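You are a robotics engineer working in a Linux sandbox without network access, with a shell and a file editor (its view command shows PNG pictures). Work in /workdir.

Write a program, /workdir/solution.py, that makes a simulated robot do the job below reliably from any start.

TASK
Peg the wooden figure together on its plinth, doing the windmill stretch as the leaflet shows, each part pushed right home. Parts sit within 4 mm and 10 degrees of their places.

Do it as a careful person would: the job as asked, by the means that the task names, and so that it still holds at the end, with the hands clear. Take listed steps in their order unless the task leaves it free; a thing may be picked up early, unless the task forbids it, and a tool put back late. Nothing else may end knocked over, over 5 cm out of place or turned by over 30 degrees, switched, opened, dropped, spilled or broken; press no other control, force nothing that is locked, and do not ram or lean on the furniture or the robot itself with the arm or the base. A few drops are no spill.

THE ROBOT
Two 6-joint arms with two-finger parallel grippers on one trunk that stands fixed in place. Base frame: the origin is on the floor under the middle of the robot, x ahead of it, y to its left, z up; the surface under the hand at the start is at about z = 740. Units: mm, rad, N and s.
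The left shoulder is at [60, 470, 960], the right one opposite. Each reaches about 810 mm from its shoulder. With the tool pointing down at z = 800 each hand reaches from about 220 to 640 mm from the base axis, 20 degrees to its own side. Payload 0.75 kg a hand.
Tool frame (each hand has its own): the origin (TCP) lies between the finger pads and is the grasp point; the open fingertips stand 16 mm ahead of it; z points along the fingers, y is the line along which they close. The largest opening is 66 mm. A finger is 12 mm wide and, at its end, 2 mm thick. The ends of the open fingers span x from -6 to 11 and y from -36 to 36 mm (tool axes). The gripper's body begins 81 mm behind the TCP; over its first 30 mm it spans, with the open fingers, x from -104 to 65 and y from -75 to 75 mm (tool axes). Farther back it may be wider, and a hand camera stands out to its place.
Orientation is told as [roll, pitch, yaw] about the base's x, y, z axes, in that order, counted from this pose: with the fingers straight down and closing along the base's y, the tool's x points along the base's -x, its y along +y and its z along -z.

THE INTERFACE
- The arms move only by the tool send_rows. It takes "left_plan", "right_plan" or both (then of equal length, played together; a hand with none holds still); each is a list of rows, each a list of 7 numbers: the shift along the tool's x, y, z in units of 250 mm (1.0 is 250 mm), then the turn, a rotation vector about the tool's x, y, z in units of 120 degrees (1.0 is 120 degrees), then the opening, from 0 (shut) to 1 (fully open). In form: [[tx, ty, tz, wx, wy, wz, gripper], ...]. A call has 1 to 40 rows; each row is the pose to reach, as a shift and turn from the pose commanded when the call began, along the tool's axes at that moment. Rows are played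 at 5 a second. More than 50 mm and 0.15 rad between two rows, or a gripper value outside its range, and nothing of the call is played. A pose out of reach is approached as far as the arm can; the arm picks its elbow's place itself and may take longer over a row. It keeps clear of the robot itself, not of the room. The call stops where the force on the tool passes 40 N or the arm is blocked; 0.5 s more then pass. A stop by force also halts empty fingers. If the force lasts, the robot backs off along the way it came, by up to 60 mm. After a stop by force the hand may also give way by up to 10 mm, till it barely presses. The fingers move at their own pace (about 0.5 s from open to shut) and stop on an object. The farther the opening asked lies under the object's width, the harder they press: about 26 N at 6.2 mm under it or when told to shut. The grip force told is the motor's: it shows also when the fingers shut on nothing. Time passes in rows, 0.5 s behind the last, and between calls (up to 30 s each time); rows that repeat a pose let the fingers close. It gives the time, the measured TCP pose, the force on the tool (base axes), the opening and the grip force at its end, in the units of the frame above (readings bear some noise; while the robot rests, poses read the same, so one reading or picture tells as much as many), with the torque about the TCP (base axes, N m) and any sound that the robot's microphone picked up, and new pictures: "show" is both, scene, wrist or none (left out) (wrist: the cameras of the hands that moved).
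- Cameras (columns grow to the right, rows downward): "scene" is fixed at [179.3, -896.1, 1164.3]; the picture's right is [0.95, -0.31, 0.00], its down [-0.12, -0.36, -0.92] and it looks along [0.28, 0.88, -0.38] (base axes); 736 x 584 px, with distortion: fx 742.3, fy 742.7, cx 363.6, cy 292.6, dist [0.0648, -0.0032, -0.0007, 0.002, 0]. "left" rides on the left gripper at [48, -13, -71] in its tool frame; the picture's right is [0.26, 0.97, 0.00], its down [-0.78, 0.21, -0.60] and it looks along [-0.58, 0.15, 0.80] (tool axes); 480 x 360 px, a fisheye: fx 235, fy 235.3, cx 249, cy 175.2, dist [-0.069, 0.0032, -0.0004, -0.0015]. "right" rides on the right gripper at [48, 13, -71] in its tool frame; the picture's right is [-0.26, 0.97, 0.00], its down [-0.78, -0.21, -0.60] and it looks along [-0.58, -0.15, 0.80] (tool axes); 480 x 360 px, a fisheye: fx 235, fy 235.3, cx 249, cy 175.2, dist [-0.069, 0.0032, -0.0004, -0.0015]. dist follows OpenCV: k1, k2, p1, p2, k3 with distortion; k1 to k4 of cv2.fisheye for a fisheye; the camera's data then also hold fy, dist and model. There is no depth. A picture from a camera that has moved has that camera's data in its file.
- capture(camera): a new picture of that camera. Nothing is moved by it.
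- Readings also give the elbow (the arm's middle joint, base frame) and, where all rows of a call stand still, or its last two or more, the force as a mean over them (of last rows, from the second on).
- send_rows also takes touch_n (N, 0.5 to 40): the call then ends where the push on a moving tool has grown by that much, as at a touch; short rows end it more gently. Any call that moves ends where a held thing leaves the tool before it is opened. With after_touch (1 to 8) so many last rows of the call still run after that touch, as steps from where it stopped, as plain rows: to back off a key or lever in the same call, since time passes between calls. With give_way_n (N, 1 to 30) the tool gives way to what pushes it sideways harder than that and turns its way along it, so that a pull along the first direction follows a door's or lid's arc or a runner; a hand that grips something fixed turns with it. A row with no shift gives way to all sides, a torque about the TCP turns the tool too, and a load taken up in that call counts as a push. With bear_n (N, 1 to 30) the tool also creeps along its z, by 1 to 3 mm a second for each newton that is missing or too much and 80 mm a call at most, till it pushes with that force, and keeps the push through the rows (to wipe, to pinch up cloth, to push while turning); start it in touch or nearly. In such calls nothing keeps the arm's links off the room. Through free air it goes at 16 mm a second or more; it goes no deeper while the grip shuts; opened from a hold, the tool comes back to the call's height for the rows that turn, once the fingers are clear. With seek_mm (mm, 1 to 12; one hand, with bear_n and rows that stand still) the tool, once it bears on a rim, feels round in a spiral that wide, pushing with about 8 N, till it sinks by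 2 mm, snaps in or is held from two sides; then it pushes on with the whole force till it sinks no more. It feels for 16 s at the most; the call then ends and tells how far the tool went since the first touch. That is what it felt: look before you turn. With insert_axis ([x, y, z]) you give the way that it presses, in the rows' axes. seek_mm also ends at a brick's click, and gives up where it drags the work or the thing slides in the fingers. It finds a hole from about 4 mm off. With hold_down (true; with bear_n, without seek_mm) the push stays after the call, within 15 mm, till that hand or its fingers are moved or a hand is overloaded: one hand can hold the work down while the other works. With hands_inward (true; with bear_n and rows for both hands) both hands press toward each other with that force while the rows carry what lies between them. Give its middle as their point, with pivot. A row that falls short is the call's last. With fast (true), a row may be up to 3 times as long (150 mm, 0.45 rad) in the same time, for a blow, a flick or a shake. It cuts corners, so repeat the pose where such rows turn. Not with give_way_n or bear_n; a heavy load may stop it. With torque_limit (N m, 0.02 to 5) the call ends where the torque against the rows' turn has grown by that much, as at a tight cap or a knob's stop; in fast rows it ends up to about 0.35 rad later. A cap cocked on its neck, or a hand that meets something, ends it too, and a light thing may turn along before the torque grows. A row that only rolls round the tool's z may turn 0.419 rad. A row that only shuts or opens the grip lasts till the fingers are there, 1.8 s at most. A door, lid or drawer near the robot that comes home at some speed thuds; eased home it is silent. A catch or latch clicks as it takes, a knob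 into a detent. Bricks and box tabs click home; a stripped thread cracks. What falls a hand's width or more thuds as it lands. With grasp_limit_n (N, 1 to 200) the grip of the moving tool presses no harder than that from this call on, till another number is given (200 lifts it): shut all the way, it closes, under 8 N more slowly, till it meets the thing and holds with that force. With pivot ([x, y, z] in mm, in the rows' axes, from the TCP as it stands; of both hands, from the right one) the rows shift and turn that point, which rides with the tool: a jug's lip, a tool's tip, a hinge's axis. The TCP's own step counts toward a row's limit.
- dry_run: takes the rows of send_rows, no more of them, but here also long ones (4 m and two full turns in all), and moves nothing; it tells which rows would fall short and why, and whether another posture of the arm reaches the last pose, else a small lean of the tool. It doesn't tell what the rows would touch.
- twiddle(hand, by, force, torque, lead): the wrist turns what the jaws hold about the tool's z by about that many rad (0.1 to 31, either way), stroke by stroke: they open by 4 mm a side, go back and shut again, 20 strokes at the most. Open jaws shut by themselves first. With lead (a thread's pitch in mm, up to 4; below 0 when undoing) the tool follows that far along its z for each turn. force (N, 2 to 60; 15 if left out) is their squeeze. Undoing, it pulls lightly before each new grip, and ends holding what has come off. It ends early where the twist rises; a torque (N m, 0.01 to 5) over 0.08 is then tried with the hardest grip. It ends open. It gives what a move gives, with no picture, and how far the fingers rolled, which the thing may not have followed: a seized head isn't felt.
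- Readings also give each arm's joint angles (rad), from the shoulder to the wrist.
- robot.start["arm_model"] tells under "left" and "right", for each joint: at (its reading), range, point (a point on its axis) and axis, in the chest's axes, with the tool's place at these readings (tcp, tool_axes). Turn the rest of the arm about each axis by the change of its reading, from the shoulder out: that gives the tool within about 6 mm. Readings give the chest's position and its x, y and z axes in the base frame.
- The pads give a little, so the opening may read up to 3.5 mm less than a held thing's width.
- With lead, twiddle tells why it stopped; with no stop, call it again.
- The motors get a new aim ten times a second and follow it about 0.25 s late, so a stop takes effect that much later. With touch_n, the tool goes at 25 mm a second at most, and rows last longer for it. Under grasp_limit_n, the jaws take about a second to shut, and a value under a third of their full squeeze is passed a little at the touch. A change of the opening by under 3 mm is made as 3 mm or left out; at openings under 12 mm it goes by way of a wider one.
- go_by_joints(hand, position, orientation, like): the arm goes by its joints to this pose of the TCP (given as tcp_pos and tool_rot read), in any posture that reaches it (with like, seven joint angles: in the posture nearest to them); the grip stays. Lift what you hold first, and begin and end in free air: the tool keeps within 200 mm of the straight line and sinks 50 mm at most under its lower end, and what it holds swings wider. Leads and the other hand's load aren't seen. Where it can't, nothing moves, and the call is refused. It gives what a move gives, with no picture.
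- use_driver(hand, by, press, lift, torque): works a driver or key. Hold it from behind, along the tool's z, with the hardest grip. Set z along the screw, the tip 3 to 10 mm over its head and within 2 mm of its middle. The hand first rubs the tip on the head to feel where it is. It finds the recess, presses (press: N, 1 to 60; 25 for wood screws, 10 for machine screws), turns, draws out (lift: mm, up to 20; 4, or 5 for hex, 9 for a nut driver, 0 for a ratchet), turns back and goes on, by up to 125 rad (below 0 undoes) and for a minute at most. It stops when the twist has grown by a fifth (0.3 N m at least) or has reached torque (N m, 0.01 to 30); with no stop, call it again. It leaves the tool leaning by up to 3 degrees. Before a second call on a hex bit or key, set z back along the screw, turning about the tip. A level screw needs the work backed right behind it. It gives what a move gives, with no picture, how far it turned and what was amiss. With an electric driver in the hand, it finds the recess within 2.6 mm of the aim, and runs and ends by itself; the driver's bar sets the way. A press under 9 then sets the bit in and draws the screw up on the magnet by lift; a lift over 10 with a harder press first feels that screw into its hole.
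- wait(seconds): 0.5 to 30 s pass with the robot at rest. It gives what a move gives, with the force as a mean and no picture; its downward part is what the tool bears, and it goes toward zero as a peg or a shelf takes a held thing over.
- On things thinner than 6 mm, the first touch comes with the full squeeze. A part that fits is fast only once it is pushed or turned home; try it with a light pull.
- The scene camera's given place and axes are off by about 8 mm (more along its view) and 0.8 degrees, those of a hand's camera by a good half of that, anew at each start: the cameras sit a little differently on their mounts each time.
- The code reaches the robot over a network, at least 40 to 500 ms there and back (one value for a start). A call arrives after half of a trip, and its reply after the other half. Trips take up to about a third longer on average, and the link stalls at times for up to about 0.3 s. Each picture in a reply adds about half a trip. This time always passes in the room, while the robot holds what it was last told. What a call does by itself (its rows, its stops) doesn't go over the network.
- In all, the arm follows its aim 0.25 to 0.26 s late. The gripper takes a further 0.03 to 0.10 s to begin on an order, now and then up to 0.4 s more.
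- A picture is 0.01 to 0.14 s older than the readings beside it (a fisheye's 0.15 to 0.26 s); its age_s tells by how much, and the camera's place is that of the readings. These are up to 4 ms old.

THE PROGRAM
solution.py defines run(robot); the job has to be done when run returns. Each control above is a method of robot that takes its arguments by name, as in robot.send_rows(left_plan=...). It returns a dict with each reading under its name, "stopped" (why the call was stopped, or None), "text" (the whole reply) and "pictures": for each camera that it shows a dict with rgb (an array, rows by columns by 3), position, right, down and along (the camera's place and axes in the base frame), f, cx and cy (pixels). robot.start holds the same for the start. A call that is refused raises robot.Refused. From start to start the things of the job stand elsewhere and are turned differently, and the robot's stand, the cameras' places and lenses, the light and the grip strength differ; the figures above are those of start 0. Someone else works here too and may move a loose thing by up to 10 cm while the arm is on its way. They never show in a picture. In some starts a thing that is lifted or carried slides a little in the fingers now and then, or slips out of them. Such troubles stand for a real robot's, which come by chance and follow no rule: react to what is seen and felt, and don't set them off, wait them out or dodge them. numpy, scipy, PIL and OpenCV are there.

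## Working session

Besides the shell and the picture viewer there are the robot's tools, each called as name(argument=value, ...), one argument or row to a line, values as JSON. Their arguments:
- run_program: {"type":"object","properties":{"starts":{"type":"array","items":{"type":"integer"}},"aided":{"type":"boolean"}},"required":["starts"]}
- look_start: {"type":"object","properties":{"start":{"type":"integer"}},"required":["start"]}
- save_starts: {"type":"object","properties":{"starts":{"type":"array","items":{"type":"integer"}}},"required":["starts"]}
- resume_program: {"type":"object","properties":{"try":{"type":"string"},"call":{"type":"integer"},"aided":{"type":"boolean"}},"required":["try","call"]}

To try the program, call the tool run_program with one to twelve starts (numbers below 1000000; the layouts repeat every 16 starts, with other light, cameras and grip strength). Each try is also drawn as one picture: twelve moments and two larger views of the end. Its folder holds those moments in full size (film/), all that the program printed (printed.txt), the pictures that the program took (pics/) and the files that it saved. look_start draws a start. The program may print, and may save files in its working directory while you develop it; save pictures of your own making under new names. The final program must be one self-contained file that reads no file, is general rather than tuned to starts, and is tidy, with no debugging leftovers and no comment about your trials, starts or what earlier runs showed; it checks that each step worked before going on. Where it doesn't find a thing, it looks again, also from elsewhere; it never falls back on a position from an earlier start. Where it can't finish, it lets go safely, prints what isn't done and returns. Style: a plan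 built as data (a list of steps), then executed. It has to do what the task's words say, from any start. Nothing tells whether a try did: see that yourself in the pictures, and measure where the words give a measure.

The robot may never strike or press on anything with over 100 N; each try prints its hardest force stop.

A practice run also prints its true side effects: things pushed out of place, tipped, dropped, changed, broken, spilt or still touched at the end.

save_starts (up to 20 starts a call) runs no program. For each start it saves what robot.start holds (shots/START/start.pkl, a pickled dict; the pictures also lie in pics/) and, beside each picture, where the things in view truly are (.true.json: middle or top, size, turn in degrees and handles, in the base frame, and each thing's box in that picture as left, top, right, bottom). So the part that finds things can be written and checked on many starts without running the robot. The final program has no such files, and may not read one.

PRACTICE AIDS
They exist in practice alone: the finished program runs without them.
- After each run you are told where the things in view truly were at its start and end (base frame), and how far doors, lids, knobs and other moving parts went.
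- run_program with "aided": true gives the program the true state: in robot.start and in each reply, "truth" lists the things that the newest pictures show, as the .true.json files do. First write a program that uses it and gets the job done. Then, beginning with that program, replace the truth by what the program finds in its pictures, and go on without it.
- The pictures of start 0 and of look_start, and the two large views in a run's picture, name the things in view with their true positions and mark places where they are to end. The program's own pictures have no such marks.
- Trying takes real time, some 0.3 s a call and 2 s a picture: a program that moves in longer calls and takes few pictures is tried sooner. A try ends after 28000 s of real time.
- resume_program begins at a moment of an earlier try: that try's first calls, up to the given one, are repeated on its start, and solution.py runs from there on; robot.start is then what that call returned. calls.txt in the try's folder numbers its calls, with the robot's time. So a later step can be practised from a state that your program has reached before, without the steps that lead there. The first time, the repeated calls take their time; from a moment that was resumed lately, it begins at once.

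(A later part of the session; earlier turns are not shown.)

```bash
cd /workdir && cat dev/geom.py dev/cam.py
```

```text
import numpy as np
import cv2
from scipy import ndimage
from scipy.spatial.transform import Rotation


# ---------------------------------------------------------------- frames

def unit(v):
    v = np.asarray(v, float)
    return v / np.maximum(np.linalg.norm(v, axis=-1, keepdims=True), 1e-12)


def turn(vector):
    return cv2.Rodrigues(np.asarray(vector, float))[0]


def turn_of(R):
    return Rotation.from_matrix(R[:3, :3]).as_rotvec()


def rot_x(a):
    c, s = np.cos(a), np.sin(a)
    return np.array([[1, 0, 0], [0, c, -s], [0, s, c]])


def rot_y(a):
    c, s = np.cos(a), np.sin(a)
    return np.array([[c, 0, s], [0, 1, 0], [-s, 0, c]])


def rot_z(a):
    c, s = np.cos(a), np.sin(a)
    return np.array([[c, -s, 0], [s, c, 0], [0, 0, 1]])


def frame(p=(0, 0, 0), R=np.eye(3)):
    T = np.eye(4)
    T[:3, :3], T[:3, 3] = R, p
    return T


def inverse(T):
    return frame(-T[:3, :3].T @ T[:3, 3], T[:3, :3].T)


def carry(T, points):
    return np.asarray(points, float) @ T[:3, :3].T + T[:3, 3]


def nudged(T, step):
    """T shifted by step[:3] and turned about its own origin by step[3:], in outer axes."""
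    return frame(T[:3, 3] + step[:3], turn(step[3:]) @ T[:3, :3])


def gap(T, S):
    """The step that nudges S into T."""
    return np.r_[T[:3, 3] - S[:3, 3], turn_of(T[:3, :3] @ S[:3, :3].T)]


# ---------------------------------------------------------------- shapes

GREEN, WHITE, WOOD, BLACK, BLUE, NAVY, BROWN, HAIR = range(8)


def oval(a, b, power=2.0, at=(0, 0), count=32):
    t = np.arange(count) * 2 * np.pi / count
    c, s = np.cos(t), np.sin(t)
    r = (np.abs(c) ** power + np.abs(s) ** power) ** (-1 / power)
    return np.c_[at[0] + a * r * c, at[1] + b * r * s]


def oblong(a, b, at=(0, 0)):
    return np.array([[a, b], [-a, b], [-a, -b], [a, -b]], float) + at


class Loft:
    """A solid through flat outlines stacked along the z of its own frame."""

    def __init__(self, levels, outlines, colours, place=np.eye(4)):
        self.levels, self.outlines = np.array(levels, float), np.array(outlines, float)
        self.colours = np.broadcast_to(colours, len(levels) - 1)
        self.place = place


def lathe(profile, colours, place=np.eye(4), count=32):
    return Loft([z for z, _ in profile], [oval(r, r, count=count) for _, r in profile], colours, place)


def block(a, b, low, high, colour, at=(0, 0)):
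    return Loft([low, high], [oblong(a, b, at)] * 2, colour)


def spread(a, b, spacing, counts=None):
    """Points along the segments a-b, and the segment that each belongs to."""
    n = np.maximum(1, np.round(np.linalg.norm(b - a, axis=1) / spacing)).astype(int) if counts is None else counts
    index = np.repeat(np.arange(len(a)), n)
    t = (np.arange(len(index)) - np.repeat(np.cumsum(n) - n, n) + 0.5) / n[index]
    return a[index] + (b - a)[index] * t[:, None], index, n


class Shape:
    """A union of lofts, as edge samples (for outlines), skin samples and a distance grid."""

    def __init__(self, lofts, spacing=2.0, cell=1.0, like=None):
        self.lofts, self.spacing, self.cell = lofts, spacing, cell
        a, b, normals, colours = (np.concatenate(x) for x in zip(*map(self._edges, lofts)))
        self.points, index, self.counts = spread(a, b, spacing, like and like.counts)
        self.normals, self.colours, self.tangents = normals[index], colours[index], unit(b - a)[index]
        self.low, self.high = a.min(0), a.max(0)
        self.centre = (self.low + self.high) / 2
        self.radius = np.linalg.norm(a - self.centre, axis=1).max()
        self._grid = None

    @staticmethod
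    def _edges(loft):
        m, k = loft.outlines.shape[:2]
        ring = np.dstack([loft.outlines, np.repeat(loft.levels[:, None], k, 1)])
        after = np.roll(ring, -1, 1)
        side = unit(np.cross(after[1:] - ring[:-1], ring[1:] - after[:-1]))
        cap = np.tile([0, 0, 1.0], (1, k, 1))
        faces = np.concatenate([-cap, side, cap])
        paint = np.repeat(np.r_[loft.colours[0], loft.colours, loft.colours[-1]][:, None], k, 1)
        a = np.concatenate([ring, ring[:-1]]).reshape(-1, 3)
        b = np.concatenate([after, ring[1:]]).reshape(-1, 3)
        normals = np.stack([np.concatenate([faces[:-1], np.roll(side, 1, 1)]),
                            np.concatenate([faces[1:], side])], 2).reshape(-1, 2, 3)
        colours = np.stack([np.concatenate([paint[:-1], paint[1:-1]]),
                            np.concatenate([paint[1:], paint[1:-1]])], 2).reshape(-1, 2)
        return carry(loft.place, a), carry(loft.place, b), normals @ loft.place[:3, :3].T, colours

    def _build_grid(self):
        self.corner = self.low - 12 * self.cell
        size = np.ceil((self.high - self.low) / self.cell).astype(int) + 25
        solid = np.zeros(size, bool)
        cells = np.indices(size, np.float32).reshape(3, -1).T * self.cell + self.corner
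        for loft in self.lofts:
            p = carry(inverse(loft.place), cells)
            flat = loft.outlines.reshape(-1, 2)
            near = np.flatnonzero((p[:, 2] >= loft.levels[0]) & (p[:, 2] <= loft.levels[-1])
                                  & (p[:, :2] >= flat.min(0)).all(1) & (p[:, :2] <= flat.max(0)).all(1))
            p, inside = p[near], np.ones(len(near), bool)
            corners = loft.outlines.transpose(1, 2, 0)
            x0, y0 = (np.interp(p[:, 2], loft.levels, c) for c in corners[-1])
            for corner in corners:
                x1, y1 = (np.interp(p[:, 2], loft.levels, c) for c in corner)
                inside &= (x1 - x0) * (p[:, 1] - y0) >= (y1 - y0) * (p[:, 0] - x0)
                x0, y0 = x1, y1
            solid.flat[near[inside]] = True
        out, within = ndimage.distance_transform_edt(~solid), ndimage.distance_transform_edt(solid)
        self._grid = (np.where(solid, 0.5 - within, out - 0.5) * self.cell).astype(np.float32)

    def distance(self, points):
        """Signed distance of points (own frame) from the surface; rough when far outside."""
        if self._grid is None:
            self._build_grid()
        at = (points - self.corner) / self.cell
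        held = np.clip(at, 0, np.array(self._grid.shape) - 1)
        i = np.rint(held).astype(int)
        return self._grid[i[..., 0], i[..., 1], i[..., 2]] + np.linalg.norm(at - held, axis=-1) * self.cell * 0.7

    def hides(self, points, eye, depth=0.4):
        """Which points (own frame) this shape hides from the eye."""
        ray = eye - points
        length = np.linalg.norm(ray, axis=1)
        ray = ray / length[:, None]
        with np.errstate(divide='ignore', invalid='ignore'):
            t0, t1 = (self.low - points) / ray, (self.high - points) / ray
        enter = np.maximum(np.nanmax(np.minimum(t0, t1), 1), 1.5 * self.cell)
        leave = np.minimum(np.nanmin(np.maximum(t0, t1), 1), length)
        hidden = np.zeros(len(points), bool)
        live = np.flatnonzero(enter < leave)
        t = enter[live]
        while len(live):
            d = self.distance(points[live] + ray[live] * t[:, None])
            hit = d < -depth * self.cell
            hidden[live[hit]] = True
            t = t + np.maximum(d, 1.5 * self.cell)
            go_on = ~hit & (t < leave[live])
            live, t = live[go_on], t[go_on]
        return hidden

    def outline(self, eye):
        """Edge samples that show as an outline or a change of colour from the eye (own frame).

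        Gives their indices, the way across each edge, and the colours behind and beyond it (-1: anything).
        """
        ray = unit(eye - self.points)
        facing = np.einsum('nij,nj->ni', self.normals, ray)
        rim = facing[:, 0] * facing[:, 1] < 0
        seam = (facing > 0.12).all(1) & (self.colours[:, 0] != self.colours[:, 1])
        i = np.flatnonzero(rim | seam)
        facing, normals, rim = facing[i], self.normals[i], rim[i]
        across = unit(np.cross(self.tangents[i], ray[i]))
        outward = np.einsum('nij,ni->nj', normals, np.abs(facing[:, ::-1]))
        onward = np.cross(normals[:, 1], self.tangents[i])
        across *= np.sign(np.einsum('ni,ni->n', across, np.where(rim[:, None], outward, onward)))[:, None]
        behind = np.where(rim & (facing[:, 1] > 0), self.colours[i, 1], self.colours[i, 0])
        return i, across, behind, np.where(rim, -1, self.colours[i, 1])
from geom import *

# ---------------------------------------------------------------- pictures

# Log brightness, red against blue and greenness of each material, counted from the kit board's green.
TINT_AXES = np.array([[1 / 3, 1 / 3, 1 / 3], [1, 0, -1], [-0.5, 1, -0.5]], np.float32)
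TINTS = {
    GREEN: ((-0.05, 0.00, 0.000), (0.30, 0.06, 0.030)),
    WHITE: ((0.45, 0.08, -0.110), (0.25, 0.06, 0.028)),
    WOOD: ((0.05, 0.60, -0.030), (0.35, 0.17, 0.035)),
    BLACK: ((-0.90, 0.03, -0.110), (0.38, 0.07, 0.028)),
    BLUE: ((-0.05, -0.72, -0.080), (0.35, 0.19, 0.035)),
    NAVY: ((-0.60, -0.44, -0.200), (0.38, 0.15, 0.035)),
    BROWN: ((-0.50, 0.52, -0.110), (0.35, 0.15, 0.040)),
    HAIR: ((-0.68, 0.30, -0.150), (0.33, 0.09, 0.030)),
}


def sample(image, pixels):
    pixels = pixels.astype(np.float32)
    return cv2.remap(image, pixels[..., 0], pixels[..., 1], cv2.INTER_LINEAR, borderMode=cv2.BORDER_REPLICATE)


class View:
    """A picture with its lens and the camera's frame (x right, y down, z along)."""

    def __init__(self, picture, green=None):
        self.rgb = np.asarray(picture['rgb'])
        self.fisheye = picture.get('model') == 'fisheye'
        self.focal = np.array([picture['f'], picture.get('fy', picture['f'])], float)
        self.middle = np.array([picture['cx'], picture['cy']], float)
        self.dist = np.r_[picture.get('dist', []), np.zeros(5)]
        u, _, vt = np.linalg.svd(np.column_stack([picture[k] for k in ('right', 'down', 'along')]))
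        self.told = frame(picture['position'], u @ vt)
        self.pose = self.told.copy()
        height, width = self.rgb.shape[:2]
        self.clear = np.zeros((height, width), np.uint8)
        self.clear[3:-3, 3:-3] = 1
        if self.fisheye:
            y, x = np.ogrid[:height, :width]
            self.clear[np.hypot(x - self.middle[0], y - self.middle[1]) > 0.96 * self.focal[0]] = 0
        self.smooth = cv2.GaussianBlur(self.rgb.astype(np.float32), (0, 0), 0.7)
        self._classify(green)

    def _classify(self, green):
        tint = np.log(self.smooth + 10) @ TINT_AXES.T
        pool = tint[::2, ::2][self.clear[::2, ::2] > 0]
        self.green = np.array([4.5, 0.08, 0.125]) if green is None else green
        for width in (0.3, 0.15, 0.1):
            near = (np.abs(pool - self.green) < (0.8, width, 0.05)).all(1)
            if near.sum() > 400:
                self.green = np.median(pool[near], 0)
        tint -= self.green.astype(np.float32)
        odds = np.empty((len(TINTS), *tint.shape[:2]), np.float32)
        for colour, (mean, deviation) in TINTS.items():
            far = np.square((tint - np.float32(mean)) / np.float32(deviation)).sum(-1)
            odds[colour] = (1 + far / 6) ** -4.5 * (3e-4 / np.prod(deviation)) ** 0.5
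        self.chance = odds / (odds.sum(0) + 3e-4)

    def lens(self, p):
        x, y, z = p[..., 0], p[..., 1], p[..., 2]
        k = self.dist
        if self.fisheye:
            r = np.maximum(np.hypot(x, y), 1e-9)
            t = np.minimum(np.arctan2(r, z), 1.6)
            s = t * t
            scale = t * (1 + s * (k[0] + s * (k[1] + s * (k[2] + s * k[3])))) / r
            u, v = x * scale, y * scale
        else:
            z = np.maximum(z, 1e-3)
            x, y = np.clip(x / z, -1.5, 1.5), np.clip(y / z, -1.5, 1.5)
            s = x * x + y * y
            scale = 1 + s * (k[0] + s * (k[1] + s * k[4]))
            u = x * scale + 2 * k[2] * x * y + k[3] * (s + 2 * x * x)
            v = y * scale + k[2] * (s + 2 * y * y) + 2 * k[3] * x * y
        return np.stack([u, v], -1) * self.focal + self.middle

    def project(self, points):
        return self.lens((points - self.pose[:3, 3]) @ self.pose[:3, :3])

    def rays(self, pixels):
        K = np.array([[self.focal[0], 0, self.middle[0]], [0, self.focal[1], self.middle[1]], [0, 0, 1]])
        pixels = np.asarray(pixels, float).reshape(-1, 1, 2)
        if self.fisheye:
            flat = cv2.fisheye.undistortPoints(pixels, K, self.dist[:4])
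        else:
            flat = cv2.undistortPoints(pixels, K, self.dist[:5])
        return unit(np.c_[flat[:, 0], np.ones(len(flat))]) @ self.pose[:3, :3].T

    def cells(self, pixels):
        """Row and column of the pixels; those outside the picture fall on its masked border."""
        height, width = self.clear.shape
        return (np.clip(np.rint(pixels[..., 1]), 0, height - 1).astype(int),
                np.clip(np.rint(pixels[..., 0]), 0, width - 1).astype(int))

    def shows(self, pixels):
        return self.clear[self.cells(pixels)] > 0

    def slope(self, points, normals):
        """How far the points' images move along their normals for each millimetre that they move."""
        moved = self.project(points[:, None] + np.r_[np.zeros((1, 3)), np.eye(3) * 0.01])
        return np.einsum('nij,nj->ni', moved[:, 1:] - moved[:, :1], normals) * 100

    def find_edges(self, pixels, normals, behind, beyond, reach):
        """Looks along each normal for the change from one colour to the other; gives offsets and their worth."""
        steps = np.arange(-reach - 4, reach + 5)
        line = pixels[:, None] + normals[:, None] * steps[:, None]
        rows, columns = self.cells(line)
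        clear = self.clear[rows, columns].astype(np.float32)
        own = self.chance[behind[:, None], rows, columns]
        known = (beyond >= 0)[:, None]
        own = np.where(known, (own - self.chance[beyond[:, None], rows, columns]) * 0.65, own)
        change = ndimage.correlate1d(own, [0.2, 0.4, 0.4, 0, -0.4, -0.4, -0.2], axis=1)
        change *= ndimage.minimum_filter1d(clear, 7, axis=1)
        best = 4 + np.argmax((change * np.exp(-0.7 * (steps / (reach + 1)) ** 2))[:, 4:-4], 1)
        worth = change[np.arange(len(best)), best]
        offset = steps[best].astype(float)
        fine = np.arange(-3, 3.1, 0.5)
        for _ in range(3):
            strip = sample(self.smooth, pixels[:, None] + normals[:, None] * (offset[:, None] + fine)[..., None])
            step = strip[:, 10] - strip[:, 2]
            rise = np.maximum(np.einsum('nkc,nc->nk', strip[:, 2:] - strip[:, :-2], step), 0) ** 2
            rise *= np.exp(-0.5 * (fine[1:-1] / 1.8) ** 2)
            offset += np.clip(1.3 * (rise @ fine[1:-1]) / (rise.sum(1) + 1e-6), -1, 1)
        worth = np.clip((worth - 0.15) * 2, 0, 1) * np.clip((np.linalg.norm(step, axis=1) - 5) / 20, 0, 1)
        return offset, worth * (np.abs(offset - steps[best]) < 2.2)


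class Body:
    """A shape at a pose."""

    def __init__(self, kind, shape, pose):
        self.kind, self.shape, self.pose = kind, shape, pose

    def hides(self, points, eye):
        back = inverse(self.pose)
        return self.shape.hides(carry(back, points), carry(back, eye))

    def distance(self, points):
        return self.shape.distance(carry(inverse(self.pose), points))


def unhidden(view, points, bodies):
    seen = view.shows(view.project(points))
    for body in bodies:
        seen[seen] = ~body.hides(points[seen], view.pose[:3, 3])
    return seen


class Trace:
    """Where a picture shows the edges of a body, searched within reach pixels of where they should be."""

    def __init__(self, view, body, blockers, reach, pitch=3.0):
        self.view, self.body = view, body
        eye = view.pose[:3, 3]
        index, across, behind, beyond = body.shape.outline(carry(inverse(body.pose), eye))
        points, across = carry(body.pose, body.shape.points[index]), across @ body.pose[:3, :3].T
        pixels = view.project(points)
        along = view.project(points + 0.1 * np.cross(across, unit(eye - points))) - pixels
        normals = unit(along[:, ::-1] * (1, -1))
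        normals *= np.sign(((view.project(points + 0.1 * across) - pixels) * normals).sum(1))[:, None]
        keep = np.flatnonzero(unhidden(view, points, blockers))
        keep = keep[np.unique(np.floor(pixels[keep] / pitch) @ (1, 4096) + 0.1 * behind[keep], return_index=True)[1]]
        self.index, self.normals, self.behind = index[keep], normals[keep], behind[keep]
        self.found, self.worth = pixels[keep], np.zeros(len(keep))
        if len(keep):
            offset, self.worth = view.find_edges(self.found, self.normals, self.behind, beyond[keep], reach)
            self.found = self.found + self.normals * offset[:, None]

    def points(self):
        return carry(self.body.pose, self.body.shape.points[self.index])

    def misses(self):
        return ((self.view.project(self.points()) - self.found) * self.normals).sum(1)

    def linearise(self, scale):
        """Misses in pixels, their robust weights, and their slopes against nudges of the body and of the camera."""
        points, miss = self.points(), self.misses()
        slope = self.view.slope(points, self.normals)
        by_body = np.c_[slope, np.cross(points - self.body.pose[:3, 3], slope)]
        by_camera = -np.c_[slope, np.cross(points - self.view.pose[:3, 3], slope)]
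        return miss, self.worth / (1 + (miss / scale) ** 2) ** 2, by_body, by_camera
```

```bash
cd /workdir && cat dev/lib.py tools/pshapes.py tools/P.json
```

```text
import numpy as np, pickle, time
from scipy.spatial.transform import Rotation as Rot
R0=np.diag([-1.,1,-1])
def rpy2R(r): return Rot.from_euler('xyz',r).as_matrix()@R0
def R2rpy(R): return Rot.from_matrix(R@R0).as_euler('xyz')
def Rz(a): c,s=np.cos(a),np.sin(a); return np.array([[c,-s,0],[s,c,0],[0,0,1.]])
def Ry(a): c,s=np.cos(a),np.sin(a); return np.array([[c,0,s],[0,1,0],[-s,0,c]])
def Rx(a): c,s=np.cos(a),np.sin(a); return np.array([[1,0,0],[0,c,-s],[0,s,c]])
SH={'left':np.array([60,470,960.]),'right':np.array([60,-470,960.])}
SG={'left':np.array([-1,1,1,-1,1,-1.]),'right':np.ones(6)}
L1=np.hypot(300,59.55);A1=np.arctan2(59.55,300);L2=300;L3=199.74
def q6(h,q7): return np.array(q7)[[0,1,3,4,5,6]]*SG[h]
def q7(h,q): q=q*SG[h]; return [q[0],q[1],0,q[2],q[3],q[4],q[5]]
def fk(h,q):
    A=Rz(q[0]); e=SH[h]+A@Ry(q[1]+A1)[:,2]*L1
    B=A@Ry(q[1]+q[2]); w=e+B[:,2]*L2
    R=B@Rz(q[3])@Ry(q[4])@Rz(q[5])
    return w+R[:,2]*L3,R
def ik(h,p,R,like=None):
    w=np.array(p)-R[:,2]*L3-SH[h]; d=np.linalg.norm(w)
    if d>L1+L2-3: return None
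    f=np.arctan2(w[1],w[0]); r=np.hypot(w[0],w[1])
    a=np.arctan2(r,w[2])-np.arccos((L1*L1+d*d-L2*L2)/(2*L1*d))
    b=np.pi-np.arccos((L1*L1+L2*L2-d*d)/(2*L1*L2))
    qa,qb=a-A1,b+A1
    M=(Rz(f)@Ry(qa+qb)).T@R
    t=np.arccos(np.clip(M[2,2],-1,1)); u=np.arctan2(M[1,2],M[0,2]); v=np.arctan2(M[2,1],-M[2,0])
    wr=lambda x:(x+np.pi)%(2*np.pi)-np.pi
    c=[np.array([f,qa,qb,u,t,v]),np.array([f,qa,qb,wr(u+np.pi),-t,wr(v+np.pi)])]
    if like is None: return c[0]
    return min(c,key=lambda q:np.abs(q-like).sum())
def toolR(az,tilt,roll=0.): return Rz(az)@Ry(-tilt)@R0@Rz(roll)
class Bot:
    def __init__(s,robot):
        s.r=robot; s.last=robot.start; s.log=[('start',{},robot.start,None)]
        s.cmd={h:[np.array(s.last[h+'_tcp_pos']),rpy2R(s.last[h+'_tool_rot'])] for h in SH}
        s.g={h:min(1,s.last[h+'_gripper_width']/65.9) for h in SH}
    def call(s,name,**k):
        r=getattr(s.r,name)(**k)
        if 'left_tcp_pos' in r: s.last=r
        s.log.append((name,k,r,{h:(c[0].copy(),c[1].copy()) for h,c in s.cmd.items()})); return r
    def pose(s,h): return np.array(s.last[h+'_tcp_pos']),rpy2R(s.last[h+'_tool_rot'])
    def q(s,h): return q6(h,s.last[h+'_joint angles'])
    def rows(s,h,poses,g=None):
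        p0,Ra=s.cmd[h]
        if g is not None: s.g[h]=g
        return [list(Ra.T@(p-p0)/250)+list(Rot.from_matrix(Ra.T@R).as_rotvec()/np.radians(120))+[s.g[h]] for p,R in poses]
    def play(s,h,poses,g=None,**k):
        rows=s.rows(h,poses,g); s.cmd[h]=[np.array(poses[-1][0],float),poses[-1][1]]
        r=s.call('send_rows',**{h+'_plan':rows},**k)
        if r['stopped'] or 'out of reach' in r['text']:
            print('!!',r['stopped'],[l for l in r['text'].split('\n') if 'reach' in l]); s.cmd[h]=list(s.pose(h))
        return r
    def line(s,h,p,R,step=30,hold=2):
        p0,Ra=s.cmd[h]; d=np.array(p)-p0; w=Rot.from_matrix(Ra.T@R).as_rotvec()
        n=int(max(1,np.ceil(np.linalg.norm(d)/step),np.ceil(np.linalg.norm(w)/0.12)))
        return [(p0+d*k/n,Ra@Rot.from_rotvec(w*k/n).as_matrix()) for k in list(range(1,n+1))+[n]*hold]
    def move(s,h,p,R,g=None,step=30,hold=2,**k):
        P=s.line(h,p,R,step,hold)
        while len(P)>40: s.play(h,P[:38],g); P=P[38:]
        return s.play(h,P,g,**k)
    def save(s,f='log.pkl'): pickle.dump(s.log,open(f,'wb'))
def thing(r,name):
    return [t for t in r['truth'] if t['name']==name]
def boxcloud(x,y,z,s=12):
    g=[np.linspace(a,b,max(2,int(abs(b-a)/s)+1)) for a,b in (x,y,z)]
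    return np.stack(np.meshgrid(*g),-1).reshape(-1,3)
CLOUD=np.vstack([boxcloud((-6,11),(33,37),(-10,16)),boxcloud((-6,11),(-37,-33),(-10,16)),boxcloud((-15,15),(33,60),(-81,-15)),boxcloud((-15,15),(-60,-33),(-81,-15)),
  boxcloud((-35,35),(-75,75),(-111,-81),15),boxcloud((35,68),(-30,30),(-105,-65),15),boxcloud((-104,-35),(-25,25),(-140,-85),15),boxcloud((-30,30),(-30,30),(-210,-111),20)])
def clearance(p,R,T,o):
    P=CLOUD@R.T+p; d=(P[:,2]-749).min()
    for t in T:
        if t['name'] in('figure kit board','figure leaflet'): continue
        Q=(P-t['centre'])@Rz(np.radians(t['yaw'])); s=np.array(t['size'])/2
        if t['tilt']: s=np.array([s[0],max(s[1:]),(t['foot_top_z'][1]-t['foot_top_z'][0])/2])+5
        d=min(d,np.linalg.norm(np.maximum(np.abs(Q)-s,0),axis=1).min())
    d=min(d,((o[0]+205+0.55*(P[:,2]-740)-P[:,0])*.87).min())
    return d
# parametric shapes for offline fitting
import sys; sys.path.insert(0,'/workdir/dev')
from cam import *
import json,os
P=dict(
 peg=dict(r=4.0,h=10.0),
 board=dict(**{f's{k}{i}':v for i,xy in enumerate([(15,260),(15,-250),(5,-150),(-75,150),(-75,-250),(-85,245),(-90,-150)]) for k,v in zip('xy',xy)},side=-0.6,sr=3.8,sh=6,postx=140,posty=175,postr=10,posth=61),
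 plinth=dict(h=17.5,mh=19,ma=87,mb=67,fx=55,fy=36,ax=-48,fa=4.5,top=29),
 shin=dict(H=67,r0=11,r1=12,r2=13.5,r3=15.5,r4=15,r5=13.5),
 thigh=dict(H=71,r0=14.5,r1=16,r2=17.7,r3=19.5,r4=20.5,r5=20),
 arm=dict(H=135,**{f'r{i}':r for i,r in enumerate([10,13,13.5,12,9,8.5,9.5,10.5,11,10.5,11,12,13,13,12.5])}),
 band=dict(b0=92,b1=98,**{f'r{i}':r for i,r in enumerate([12.5,13,12,11,11,11,10,9,8.5,8.5,11,12,11,8,3])}),
 head=dict(z0=18,**{f'r{i}':r for i,r in enumerate([10,15,19,21,21.5,20.5,18,13,9,10.5,9.5,6,2])}),
 shoe=dict(H=25,heel=17,toe=45,b=15,n=2.6,zt=13,xt=12,bt=13,ht=14,sole=3,taper=0.0),
 hip=dict(H=35,a0=21,a1=23.5,a2=24,a3=23,a4=20,a5=15,b0=52,b1=55.5,b2=56,b3=55,b4=51,b5=44,n=3),
 trunk=dict(H=106,sr0=15.6,sr1=17.5,sr2=17,sr3=15.6,nz=57.2,nx=30,nr=8.1,np=46,x0=-23,xe=74,cx0=68,cxe=124,n=2.7,cn=3.2,
   **{f'{k}{i}':v for i,row in enumerate([(44,70,9),(26,88,21),(15,97,26),(17,97,28),(24,95,30),(28,93,34),(33,91,39)]) for k,v in zip('lua',row)},
   **{f'c{k}{i}':v for i,row in enumerate([(60,90,40),(60,89,42),(60,85,40),(60,81,38),(60,76,34),(60,68,24)]) for k,v in zip('lua',row)}),
)
if os.path.exists('/workdir/tools/P.json'):
    for k,v in json.load(open('/workdir/tools/P.json')).items(): P[k].update({a:b for a,b in v.items() if a in P[k]})
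ZS=dict(shin=[0,12,28,44,56],thigh=[0,12,26,42,58],arm=[0,4,12,20,28,34,46,58,68,78,88,100,114,126],band=[0,10,24,38,50,62,76,88,95,101,107,114,121,126,128],head=[0,4,10,16,22,28,34,40,45,52,57,60,62])
def peg(z,at=(0,0),r=None,h=None):
    r=r or P['peg']['r']; h=h or P['peg']['h']
    return lathe([(z,r),(z+h-0.8,r),(z+h,r-0.8)],WOOD,frame([*at,0]),16)
ALONG_X=frame([0,0,0],np.array([[0,0,1],[1,0,0],[0,1,0.]]))  # loft x->y, y->z, z->x
TX=[-26,-20,-8,8,28,48,66,82]
def lofts(kind,p=None):
    p=p or P[kind]
    rr=lambda:[p[f'r{i}'] for i in range(30) if f'r{i}' in p]
    if kind=='board':
        L=[Loft([-9,p['side'],0],[oblong(170,300,(25,0))]*3,[BROWN,GREEN]),lathe([(0,p['postr']),(p['posth'],p['postr'])],WOOD,frame([p['postx'],p['posty'],0]),16)]
        for i in range(7): L.append(lathe([(0,p['sr']),(p['sh'],p['sr'])],WOOD,frame([p[f'sx{i}'],p[f'sy{i}'],0]),12))
        return L
    if kind=='plinth':
        L=[block(95,75,0,p['h'],BROWN),block(p['ma'],p['mb'],p['h'],p['mh'],BLACK),peg(p['mh'],(p['ax'],0),h=p['top']-p['mh'])]
        return L+[block(p['fa'],p['fa'],p['mh'],p['top'],WOOD,(p['fx'],s*p['fy'])) for s in (1,-1)]
    if kind in('shin','thigh','arm'):
        return [lathe(list(zip(ZS[kind]+[p['H']],rr())),BLACK if kind=='thigh' else WOOD),peg(p['H'])]
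    if kind=='band':
        zs=sorted(ZS[kind]+[p['b0'],p['b1']]); r=np.interp(zs,ZS[kind],rr())
        return [lathe(list(zip(zs,r)),[BLACK if p['b0']<=z<p['b1'] else WOOD for z in zs[:-1]])]
    if kind=='head':
        zs=sorted(ZS[kind]+[p['z0']]); r=np.interp(zs,ZS[kind],rr())
        return [lathe(list(zip(zs,r)),[WOOD if z<p['z0'] else HAIR for z in zs[:-1]])]
    if kind=='shoe':
        def ov(heel,toe,b):
            o=oval((heel+toe)/2,b,p['n'],((heel-toe)/2,0)); o[:,1]*=1+p['taper']*(o[:,0]+14)/31; return o
        base=ov(p['heel'],p['toe'],p['b'])
        return [Loft([0,p['sole'],p['zt'],p['H']],[base,base,base,ov(p['ht'],p['xt'],p['bt'])],[WHITE,BLUE,BLUE]),peg(p['H'])]
    if kind=='hip':
        zs=[0,4,12,22,30,p['H']]
        return [Loft(zs,[oval(p[f'a{i}'],p[f'b{i}'],p['n'],count=48) for i in range(6)],BLACK),peg(p['H'])]
    if kind=='trunk':
        sec=lambda q,i,n:oval(p[f'{q}a{i}'],(p[f'{q}u{i}']-p[f'{q}l{i}'])/2,n,(0,(p[f'{q}u{i}']+p[f'{q}l{i}'])/2),48)
        TX=[p['x0'],-18,-6,10,30,50,p['xe']]; out=[sec('',i,p['n']) for i in range(7)]
        cap=Loft([p['cx0'],85,100,110,118,p['cxe']],[sec('c',i,p['cn']) for i in range(6)],NAVY,ALONG_X)
        neck=ALONG_X@frame([0,p['nz'],0])
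        return [Loft(TX,out,NAVY,ALONG_X),cap,lathe([(0,p['sr0']),(20,p['sr1']),(87,p['sr2']),(p['H'],p['sr3'])],NAVY),peg(p['H']),
          lathe([(-p['nx'],p['nr']),(-22,p['nr'])],WOOD,neck,16),lathe([(-p['np'],4),(-p['nx'],4)],WOOD,neck,16)]
KIND={'toy shoe':'shoe','figure shin':'shin','figure thigh':'thigh','hip block':'hip','pegged arm':'arm','figure trunk':'trunk','wristband arm':'band','figure head':'head','weighted plinth':'plinth'}
_c={}
def shape(kind):
    if kind not in _c: _c[kind]=Shape(lofts(kind),spacing=4 if kind=='board' else 2,cell=3 if kind=='board' else 1.5 if kind in('trunk','plinth') else 1)
    return _c[kind]
def from_truth(T,o):
    B=[('board',frame(o+[0,0,749])),('plinth',frame(o+[0,0,749]))]
    for t in T:
        k=KIND.get(t['name'])
        if k in(None,'plinth') or t['tilt']: continue
        R=rot_z(np.radians(t['yaw']+90)); c=shape(k).centre
        p=np.array(t['centre'])-R@(c if k!='trunk' else [38,0,0]); p[2]=t['foot_top_z'][0]
        B.append((k,frame(p,R)))
    return B
{"peg": {"r": 3.889, "h": 10.582}, "board": {"sx0": 14.997, "sy0": 260.572, "sx1": 15.208, "sy1": -250.574, "sx2": 5.248, "sy2": -150.629, "sx3": -75.205, "sy3": 150.198, "sx4": -74.988, "sy4": -250.482, "sx5": -85.233, "sy5": 245.39, "sx6": -90.262, "sy6": -150.463, "side": -0.843, "sr": 3.287, "sh": 6.431, "postx": 150.368, "posty": 175.175, "postr": 8.698, "posth": 60.844}, "plinth": {"h": 15.343, "mh": 18.171, "ma": 85.076, "mb": 64.908, "fx": 55.02, "fy": 33.204, "ax": -45.304, "fa": 3.826, "top": 29}, "shin": {"H": 66.507, "r0": 10.333, "r1": 10.415, "r2": 12.99, "r3": 15.59, "r4": 14.546, "r5": 13.409}, "thigh": {"H": 70.414, "r0": 13.913, "r1": 15.19, "r2": 17.034, "r3": 19.148, "r4": 20.268, "r5": 20.252}, "arm": {"H": 134.757, "r0": 13.094, "r1": 14.173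, "r2": 14.022, "r3": 12.191, "r4": 8.741, "r5": 7.962, "r6": 9.305, "r7": 10.954, "r8": 11.073, "r9": 9.731, "r10": 10.231, "r11": 11.659, "r12": 12.804, "r13": 12.392, "r14": 12.269}, "band": {"b0": 86.572, "b1": 92.552, "r0": 11.867, "r1": 12.38, "r2": 12.649, "r3": 11.054, "r4": 9.55, "r5": 10.988, "r6": 10.038, "r7": 8.685, "r8": 7.647, "r9": 9.46, "r10": 11.755, "r11": 11.281, "r12": 9.725, "r13": 6.494, "r14": 3.603}, "head": {"z0": 24.034, "r0": 7.693, "r1": 13.707, "r2": 18.083, "r3": 20.526, "r4": 21.38, "r5": 20.842, "r6": 19.483, "r7": 16.709, "r8": 12.111, "r9": 10.174, "r10": 9.948, "r11": 7.845, "r12": 4.081}, "shoe": {"H": 24.062, "heel": 17.097, "toe": 45.062, "b": 14.973, "n": 2.678, "zt": 12.614, "xt": 11.621, "bt": 11.459, "ht": 12.735, "sole": 4.2, "taper": -0.01}, "hip": {"H": 34.551, "a0": 21.856, "a1": 22.141, "a2": 22.558, "a3": 22.866, "a4": 21.374, "a5": 20.125, "b0": 53.944, "b1": 54.881, "b2": 55.493, "b3": 54.578, "b4": 50.749, "b5": 44.336, "n": 3.225}, "trunk": {"H": 106.33, "sr0": 15.452, "sr1": 16.955, "sr2": 18.308, "sr3": 15.817, "nz": 57.367, "nx": 28.762, "nr": 7.708, "np": 44.799, "x0": -22.65, "xe": 73.753, "cx0": 73.047, "cxe": 124.913, "n": 3.309, "cn": 4.257, "l0": 44.372, "u0": 71.265, "a0": 9.45, "l1": 22.765, "u1": 90.728, "a1": 21.779, "l2": 17.04, "u2": 95.946, "a2": 24.961, "l3": 18.579, "u3": 97.705, "a3": 25.418, "l4": 24.509, "u4": 95.816, "a4": 27.454, "l5": 30.068, "u5": 93.798, "a5": 30.344, "l6": 40.447, "u6": 93.028, "a6": 39.881, "cl0": 60.119, "cu0": 90.766, "ca0": 40.713, "cl1": 60.814, "cu1": 90.816, "ca1": 41.4, "cl2": 60.155, "cu2": 88.107, "ca2": 40.895, "cl3": 60.713, "cu3": 84.245, "ca3": 38.516, "cl4": 60.719, "cu4": 79.82, "ca4": 35.271, "cl5": 60.44, "cu5": 68.33, "ca5": 25.27}}
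```

```bash
cd /workdir && cat tools/ba.py tools/armfit.py tools/ov.py tools/summ.py tools/mont.py tools/ortho.py; cat solution.py
```

```text
from ov import *
np.set_printoptions(precision=2,suppress=True,linewidth=220)
def bodies(T,o): return [Body(k,shape(k),P_) for k,P_ in from_truth(T,o)]
def fingermask(pics):
    a=np.array([cv2.GaussianBlur(p['rgb'].astype(np.float32).mean(-1),(0,0),1) for p in pics])
    m=(np.percentile(a,70,axis=0)<85)&(np.percentile(a,93,axis=0)<125)
    m=cv2.morphologyEx(m.astype(np.uint8),cv2.MORPH_OPEN,np.ones((3,3)))
    return cv2.dilate(m,np.ones((5,5)))>0
def register(v,B,prior,sig,reaches=(24,16,10,6,4,3),use=None):
    for reach in reaches:
        tr=[Trace(v,b,B,reach) for b in (use or B)]
        for it in range(4):
            H=np.diag(1/sig**2); g=H@gap(v.pose,prior)
            for t in tr:
                if not len(t.index): continue
                m,w,Jb,Jc=t.linearise(max(.8,reach*(.8,.5,.35,.25)[it])); w=w/(4 if reach<7 else reach**2)
                H=H+Jc.T@(Jc*w[:,None]); g=g+Jc.T@(w*m)
            v.pose=nudged(v.pose,-np.linalg.solve(H,g))
    m=np.concatenate([t.misses() for t in tr]); w=np.concatenate([t.worth for t in tr])
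    return ((abs(m)<1.2)&(w>.2)).sum(),len(m),np.sqrt(np.diag(np.linalg.inv(H)))
def ovb(v,B,s=2): return overlay(v,[(b.kind,b.pose) for b in B],s)
def views(run):
    L=load(run); s=int(run.split('start')[1]); o=origin(s); out=[]
    for h in('left','right'):
        ks=[k for k,l in enumerate(L) if h in l[2].get('pictures',{})]
        m=fingermask([L[k][2]['pictures'][h] for k in ks])
        for k in ks:
            v=View(L[k][2]['pictures'][h]); v.clear[m]=0; v.hand=h; v.k=k; v.run=run; v.reply=L[k][2]; v.cmd=L[k][3]; v.T=L[k][2]['truth']; v.o=o; out.append(v)
    return out
import sys; sys.path.insert(0,'/workdir/tools')
from ba import *
import lib
from scipy.optimize import least_squares
poses=pickle.load(open('/workdir/tools/poses.pkl','rb'))
def chain(h,q):
    A=rot_z(q[0]); s=lib.SH[h]; e=s+A@rot_y(q[1]+lib.A1)[:,2]*lib.L1
    B=A@rot_y(q[1]+q[2]); w=e+B[:,2]*300; C=B@rot_z(q[3]); R=C@rot_y(q[4])@rot_z(q[5]); p=w+R[:,2]*lib.L3
    return frame(p,R),np.array([s,s,e,e,w,w]),np.array([[0,0,1],A[:,1],A[:,1],B[:,2],C[:,1],R[:,2]])
def data(run,h):
    L=load(run); out=[]
    for k,l in enumerate(L):
        if (run,h,k) in poses and k>0:
            T,a,b=poses[run,h,k]
            if a<.5*b or a<200: continue
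            r=l[2]; pic=r['pictures'][h]; told=frame(pic['position'],np.column_stack([pic[k] for k in('right','down','along')]))
            q=lib.q6(h,r[h+'_joint angles']); qp=lib.q6(h,L[k-1][2][h+'_joint angles']); qc=lib.ik(h,*l[3][h],q)
            out.append(dict(T=T,told=told,q=q,qp=qp,qc=qc,tool=frame(r[h+'_tcp_pos'],lib.rpy2R(r[h+'_tool_rot']))))
    return out
if __name__=='__main__':
  for runs in (['004_start1','005_start1'],['004_start2','005_start2'],['004_start10'],['005_start14'],['005_start15']):
    for h in('left','right'):
        D=sum([data(r,h) for r in runs],[])
        if len(D)<12: continue
        M=inverse(chain(h,D[0]['q'])[0])@D[0]['told']; M=frame([47.5,13*(1 if h=='right' else -1),-70.3],M[:3,:3])
        def res(x,mode,raw=False):
            out=[]
            for d in D:
                q=d['q']+x[:6]; T,pt,ax=chain(h,d['q'])
                if mode>=1:
                    g=lambda c,m,n:np.r_[np.einsum('ij,ij->i',ax[:n],np.cross(c-pt[:n],[0,0,-m*1e-3])),np.zeros(6-n)]
                    tau=g(carry(T,[0,0,-110]),8,6)+g((pt[2]+pt[4])/2,7,3)+g((pt[1]+pt[2])/2,8,2)
                    q=q+x[12:18]*tau
                if mode>=2: q=q+x[18:24]*np.sign(d['qc']-d['q'] if d['qc'] is not None else 0)
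                C=chain(h,q)[0]@M@frame(x[6:9],turn(x[9:12]))
                if mode>=3: C=frame(x[24:27]+lib.SH[h],turn(x[27:30]))@frame(-lib.SH[h])@C
                out.append(gap(d['T'],C))
            out=np.array(out)
            return out if raw else np.r_[(out/[1,1,1,.003,.003,.003]).ravel(),x/np.r_[[.1]*6,[8]*3,[.03]*3,[.05]*6,[.02]*6,[5]*3,[.02]*3]]
        print(runs[0],h,len(D),'raw',np.sqrt((res(np.zeros(30),0,True)**2).mean(0))*[1,1,1,57,57,57])
        for mode in (0,1,2,3):
            x=least_squares(res,np.zeros(30),args=(mode,),loss='soft_l1').x
            print('  ',mode,np.median(abs(res(x,mode,True)),0)*1.48*[1,1,1,57,57,57],*(['dq',x[:6]*57,'m',x[6:9],x[9:12]*57,'\n        g',x[12:18]*57,'bl',x[18:24]*57] if mode==2 else [x[24:27],x[27:]*57] if mode==3 else []))
from ortho import *
from pshapes import *
def visible(v,B,W):
    ok=np.ones(len(W),bool)
    for kk,TT in B:
        Ti=inverse(TT); ok[ok]=~shape(kk).hides(carry(Ti,W[ok]),carry(Ti,v.pose[:3,3]))
    return ok
def contour(v,B,j):
    k,T=B[j]; S=shape(k); eye=carry(inverse(T),v.pose[:3,3])
    i,ac,c1,c2=S.outline(eye); W=carry(T,S.points[i])
    return W[visible(v,B,W)]
def overlay(v,B,s=2):
    im=cv2.resize(v.rgb,None,fx=s,fy=s,interpolation=cv2.INTER_CUBIC)
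    for j in range(len(B)):
        u=np.rint((v.project(contour(v,B,j))+.5)*s-.5).astype(int)
        u=u[(u>=0).all(1)&(u[:,0]<im.shape[1]-1)&(u[:,1]<im.shape[0]-1)]
        for a,b in ((0,0),(0,1),(1,0),(1,1))[:4 if s>2 else 1]: im[u[:,1]+a,u[:,0]+b]=(255,0,255)
    return im
def labelled(v,B,margin,valid=None):
    "pixels and class labels well inside surfaces"
    h,w=v.rgb.shape[:2]; E=np.ones((h,w),np.uint8); U=[];C=[]
    for j,(k,T) in enumerate(B):
        u=np.rint(v.project(contour(v,B,j))).astype(int); u=u[(u>=0).all(1)&(u[:,0]<w)&(u[:,1]<h)]; E[u[:,1],u[:,0]]=0
        S=shape(k); W=carry(T,S.points); N=S.normals@T[:3,:3].T; c=S.colours[:,0]
        ok=(np.einsum('nij,nj->ni',N,unit(v.pose[:3,3]-W))>.2).all(1)&(S.colours[:,0]==S.colours[:,1])
        W,c=W[ok],c[ok]
        if k=='board':
            g=np.mgrid[-135:190:9,-290:291:9].reshape(2,-1).T; r=np.mgrid[-165:215:9,-330:331:9].reshape(2,-1).T; r=r[(abs(r[:,0]-25)>180)|(abs(r[:,1])>312)]
            W=carry(T,np.r_[np.c_[g,g[:,0]*0+1],np.c_[r,r[:,0]*0-9]]); c=np.r_[[GREEN]*len(g),[WHITE]*len(r)]
        if k=='plinth':
            g=np.mgrid[-80:81:7,-60:61:7].reshape(2,-1).T; r=np.mgrid[-94:95:2,-74:75:2].reshape(2,-1).T; r=r[(abs(r[:,0])>89)|(abs(r[:,1])>69)]
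            e=np.array([[x,s*76,9] for x in range(-90,91,3) for s in(1,-1)])
            W=carry(T,np.r_[np.c_[g,g[:,0]*0+20],np.c_[r,r[:,0]*0+18.5],e]); c=np.r_[[BLACK]*len(g),[BROWN]*(len(r)+len(e))]
        ok=visible(v,B,W); U.append(v.project(W[ok])); C.append(c[ok])
    u=np.rint(np.concatenate(U)).astype(int); c=np.concatenate(C)
    ok=(u>=0).all(1)&(u[:,0]<w)&(u[:,1]<h); u,c=u[ok],c[ok]
    D=cv2.distanceTransform(E,cv2.DIST_L2,3); ok=D[u[:,1],u[:,0]]>margin
    if valid is not None: ok&=valid[u[:,1],u[:,0]]
    return u[ok],c[ok]
NAMES='GREEN WHITE WOOD BLACK BLUE NAVY BROWN HAIR'.split()
import json,pickle,numpy as np
from PIL import Image
def truth(s):
    seen={}
    for c in ['scene','left','right']:
        d=json.load(open(f'/workdir/shots/{s}/pics/000_{c}.true.json'))
        for t in d['things']:
            seen[(t['name'],tuple(t['centre']))]=t
    return list(seen.values())
if __name__=='__main__':
  for s in range(16):
    st=pickle.load(open(f'shots/{s}/start.pkl','rb'))
    print('==',s,'scene',st['pictures']['scene']['position'],st['pictures']['scene']['rgb'].shape,st['pictures']['scene']['f'],'L',st['left_tcp_pos'],'R',st['right_tcp_pos'],st['chest position'], st['pictures']['left']['f'],st['pictures']['left']['cx'],st['pictures']['left']['cy'])
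    T=truth(s)
    b=[t for t in T if t['name']=='pegged arm'][0]
    o=np.array(b['centre'])-[140,265,0]
    print('  origin',o[:2])
    out=[]
    for t in T:
        if 'kneading' in t['name']: continue
        c=np.array(t['centre'])
        out.append('%s(%d,%d,y%d%s)'%(t['name'].replace('figure ',''),*(c-o)[:2],t['yaw'],',TILT%d'%t['tilt'] if t['tilt'] else ''))
    print('   ',' '.join(out))
import sys,glob
from PIL import Image, ImageDraw
def mont(files,out,cols=3,scale=1.0,rot=False):
    ims=[Image.open(f).convert('RGB') for f in files]
    if rot: ims=[i.rotate(180) for i in ims]
    w=int(max(i.width for i in ims)*scale);h=int(max(i.height for i in ims)*scale)
    rows=(len(ims)+cols-1)//cols
    M=Image.new('RGB',(w*cols,h*rows))
    for k,(i,f) in enumerate(zip(ims,files)):
        j=i.resize((int(i.width*scale),int(i.height*scale)),Image.LANCZOS)
        ImageDraw.Draw(j).text((3,3),f.split('/')[-1],fill=(255,255,0))
        M.paste(j,((k%cols)*w,(k//cols)*h))
    M.save(out)
if __name__=='__main__':
    out,cols,scale,rot=sys.argv[1:5]
    mont(sys.argv[5:],out,int(cols),float(scale),rot=='1')
import sys; sys.path.insert(0,'/workdir/dev'); sys.path.insert(0,'/workdir/tools')
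from cam import *
import pickle
from summ import truth
def plane(v,o,ex,ey,xr,yr,s):
    X,Y=np.meshgrid(np.arange(xr[0],xr[1],1/s),np.arange(yr[1],yr[0],-1/s))
    uv=v.project(np.array(o)+X[...,None]*np.array(ex)+Y[...,None]*np.array(ey)).astype(np.float32)
    return cv2.remap(v.rgb,uv[...,0],uv[...,1],cv2.INTER_CUBIC)
def origin(s):
    b=[t for t in truth(s%16) if t['name']=='pegged arm'][0]
    return np.array(b['centre'])-[140,265,821]
def save(f,im): cv2.imwrite(f,im[...,::-1])
def load(run):
    return pickle.load(open(f'/workdir/runs/{run}/log.pkl','rb'))
def grid(ims,cols,labels=None):
    h=max(i.shape[0] for i in ims); w=max(i.shape[1] for i in ims); rows=(len(ims)+cols-1)//cols
    M=np.zeros((rows*h,cols*w,3),np.uint8)
    for k,i in enumerate(ims):
        y,x=(k//cols)*h,(k%cols)*w
        M[y:y+i.shape[0],x:x+i.shape[1]]=i
        if labels: cv2.putText(M,str(labels[k]),(x+3,y+14),0,0.5,(255,255,0),1)
    return M
import sys; sys.path.insert(0,'/workdir/dev')
from lib import *
def run(robot):
    b=Bot(robot); rng=np.random.default_rng(1); T=b.last['truth']
    o=np.array(thing(b.last,'pegged arm')[0]['centre'])-[140,265,821]
    T=T+[dict(name='weighted plinth',centre=o+[0,0,763],size=[150,190,29],yaw=-90,tilt=0),dict(name='post',centre=o+[150,175,782],size=[24,24,68],yaw=-90,tilt=0)]
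    b.move('left',[300,450,1050],toolR(0,0))
    for h,other,park in (('right','left',None),('left','right',[300,-500,1050])):
        if park:
            p,R=b.cmd[other]; b.move(other,[p[0],p[1],1000],R); b.move(other,park,toolR(0,0))
        for t in T:
          if not any(k in t['name'] for k in('figure s','figure t','figure h','shoe','arm','hip','plinth')): continue
          c=np.array(t['centre'])
          if (h=='left')!=(c[1]>o[1]+60) and 'trunk' not in t['name']: continue
          for rep in range(5 if 'trunk' in t['name'] else 3 if any(k in t['name'] for k in('shoe','hip','plinth')) else 2):
            for it in range(1500):
                az0=np.arctan2(*(c-SH[h])[1::-1])
                R=toolR(az0+rng.uniform(-1.5,1.5),rng.uniform(-0.2,.9) if it>500 or rep==1 else rng.uniform(.5,.9),rng.uniform(-.3,.3))
                d=np.array([-rng.uniform(.2,1.),rng.uniform(-.15,.15),.8]); d/=np.linalg.norm(d)
                dist=(105+it*.04)+max(t['size'])*.25
                p=c-R@(d*dist)-R@[48,13 if h=='right' else -13,-71]
                if clearance(p,R,T,o)<22: continue
                p0,Ra=b.cmd[h]; up0=np.array([p0[0]-15,p0[1],max(p0[2],945)]); up=np.array([p[0]-25,p[1],max(p[2],945)])
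                P=[];keep=b.cmd[h]
                for pp,RR in ((up0,Ra),(up,R),(p,R)):
                    P+=b.line(h,pp,RR,hold=0); b.cmd[h]=[pp,RR]
                b.cmd[h]=keep; q=b.q(h); ok=True
                for pp,RR in P:
                    qq=ik(h,pp,RR,q)
                    if qq is None or qq[2]<.4 or qq[4]<0.2 or qq[4]>2.1 or abs(qq[5])>2.9 or qq[1]>1.15 or clearance(pp,RR,T,o)<20: ok=False;break
                    q=qq
                if not ok: continue
                P+=[P[-1]]*3
                while len(P)>40: b.play(h,P[:30]); P=P[30:]
                b.play(h,P,show='wrist'); print(len(b.log)-1,h,t['name'],it); break
    b.save()
```

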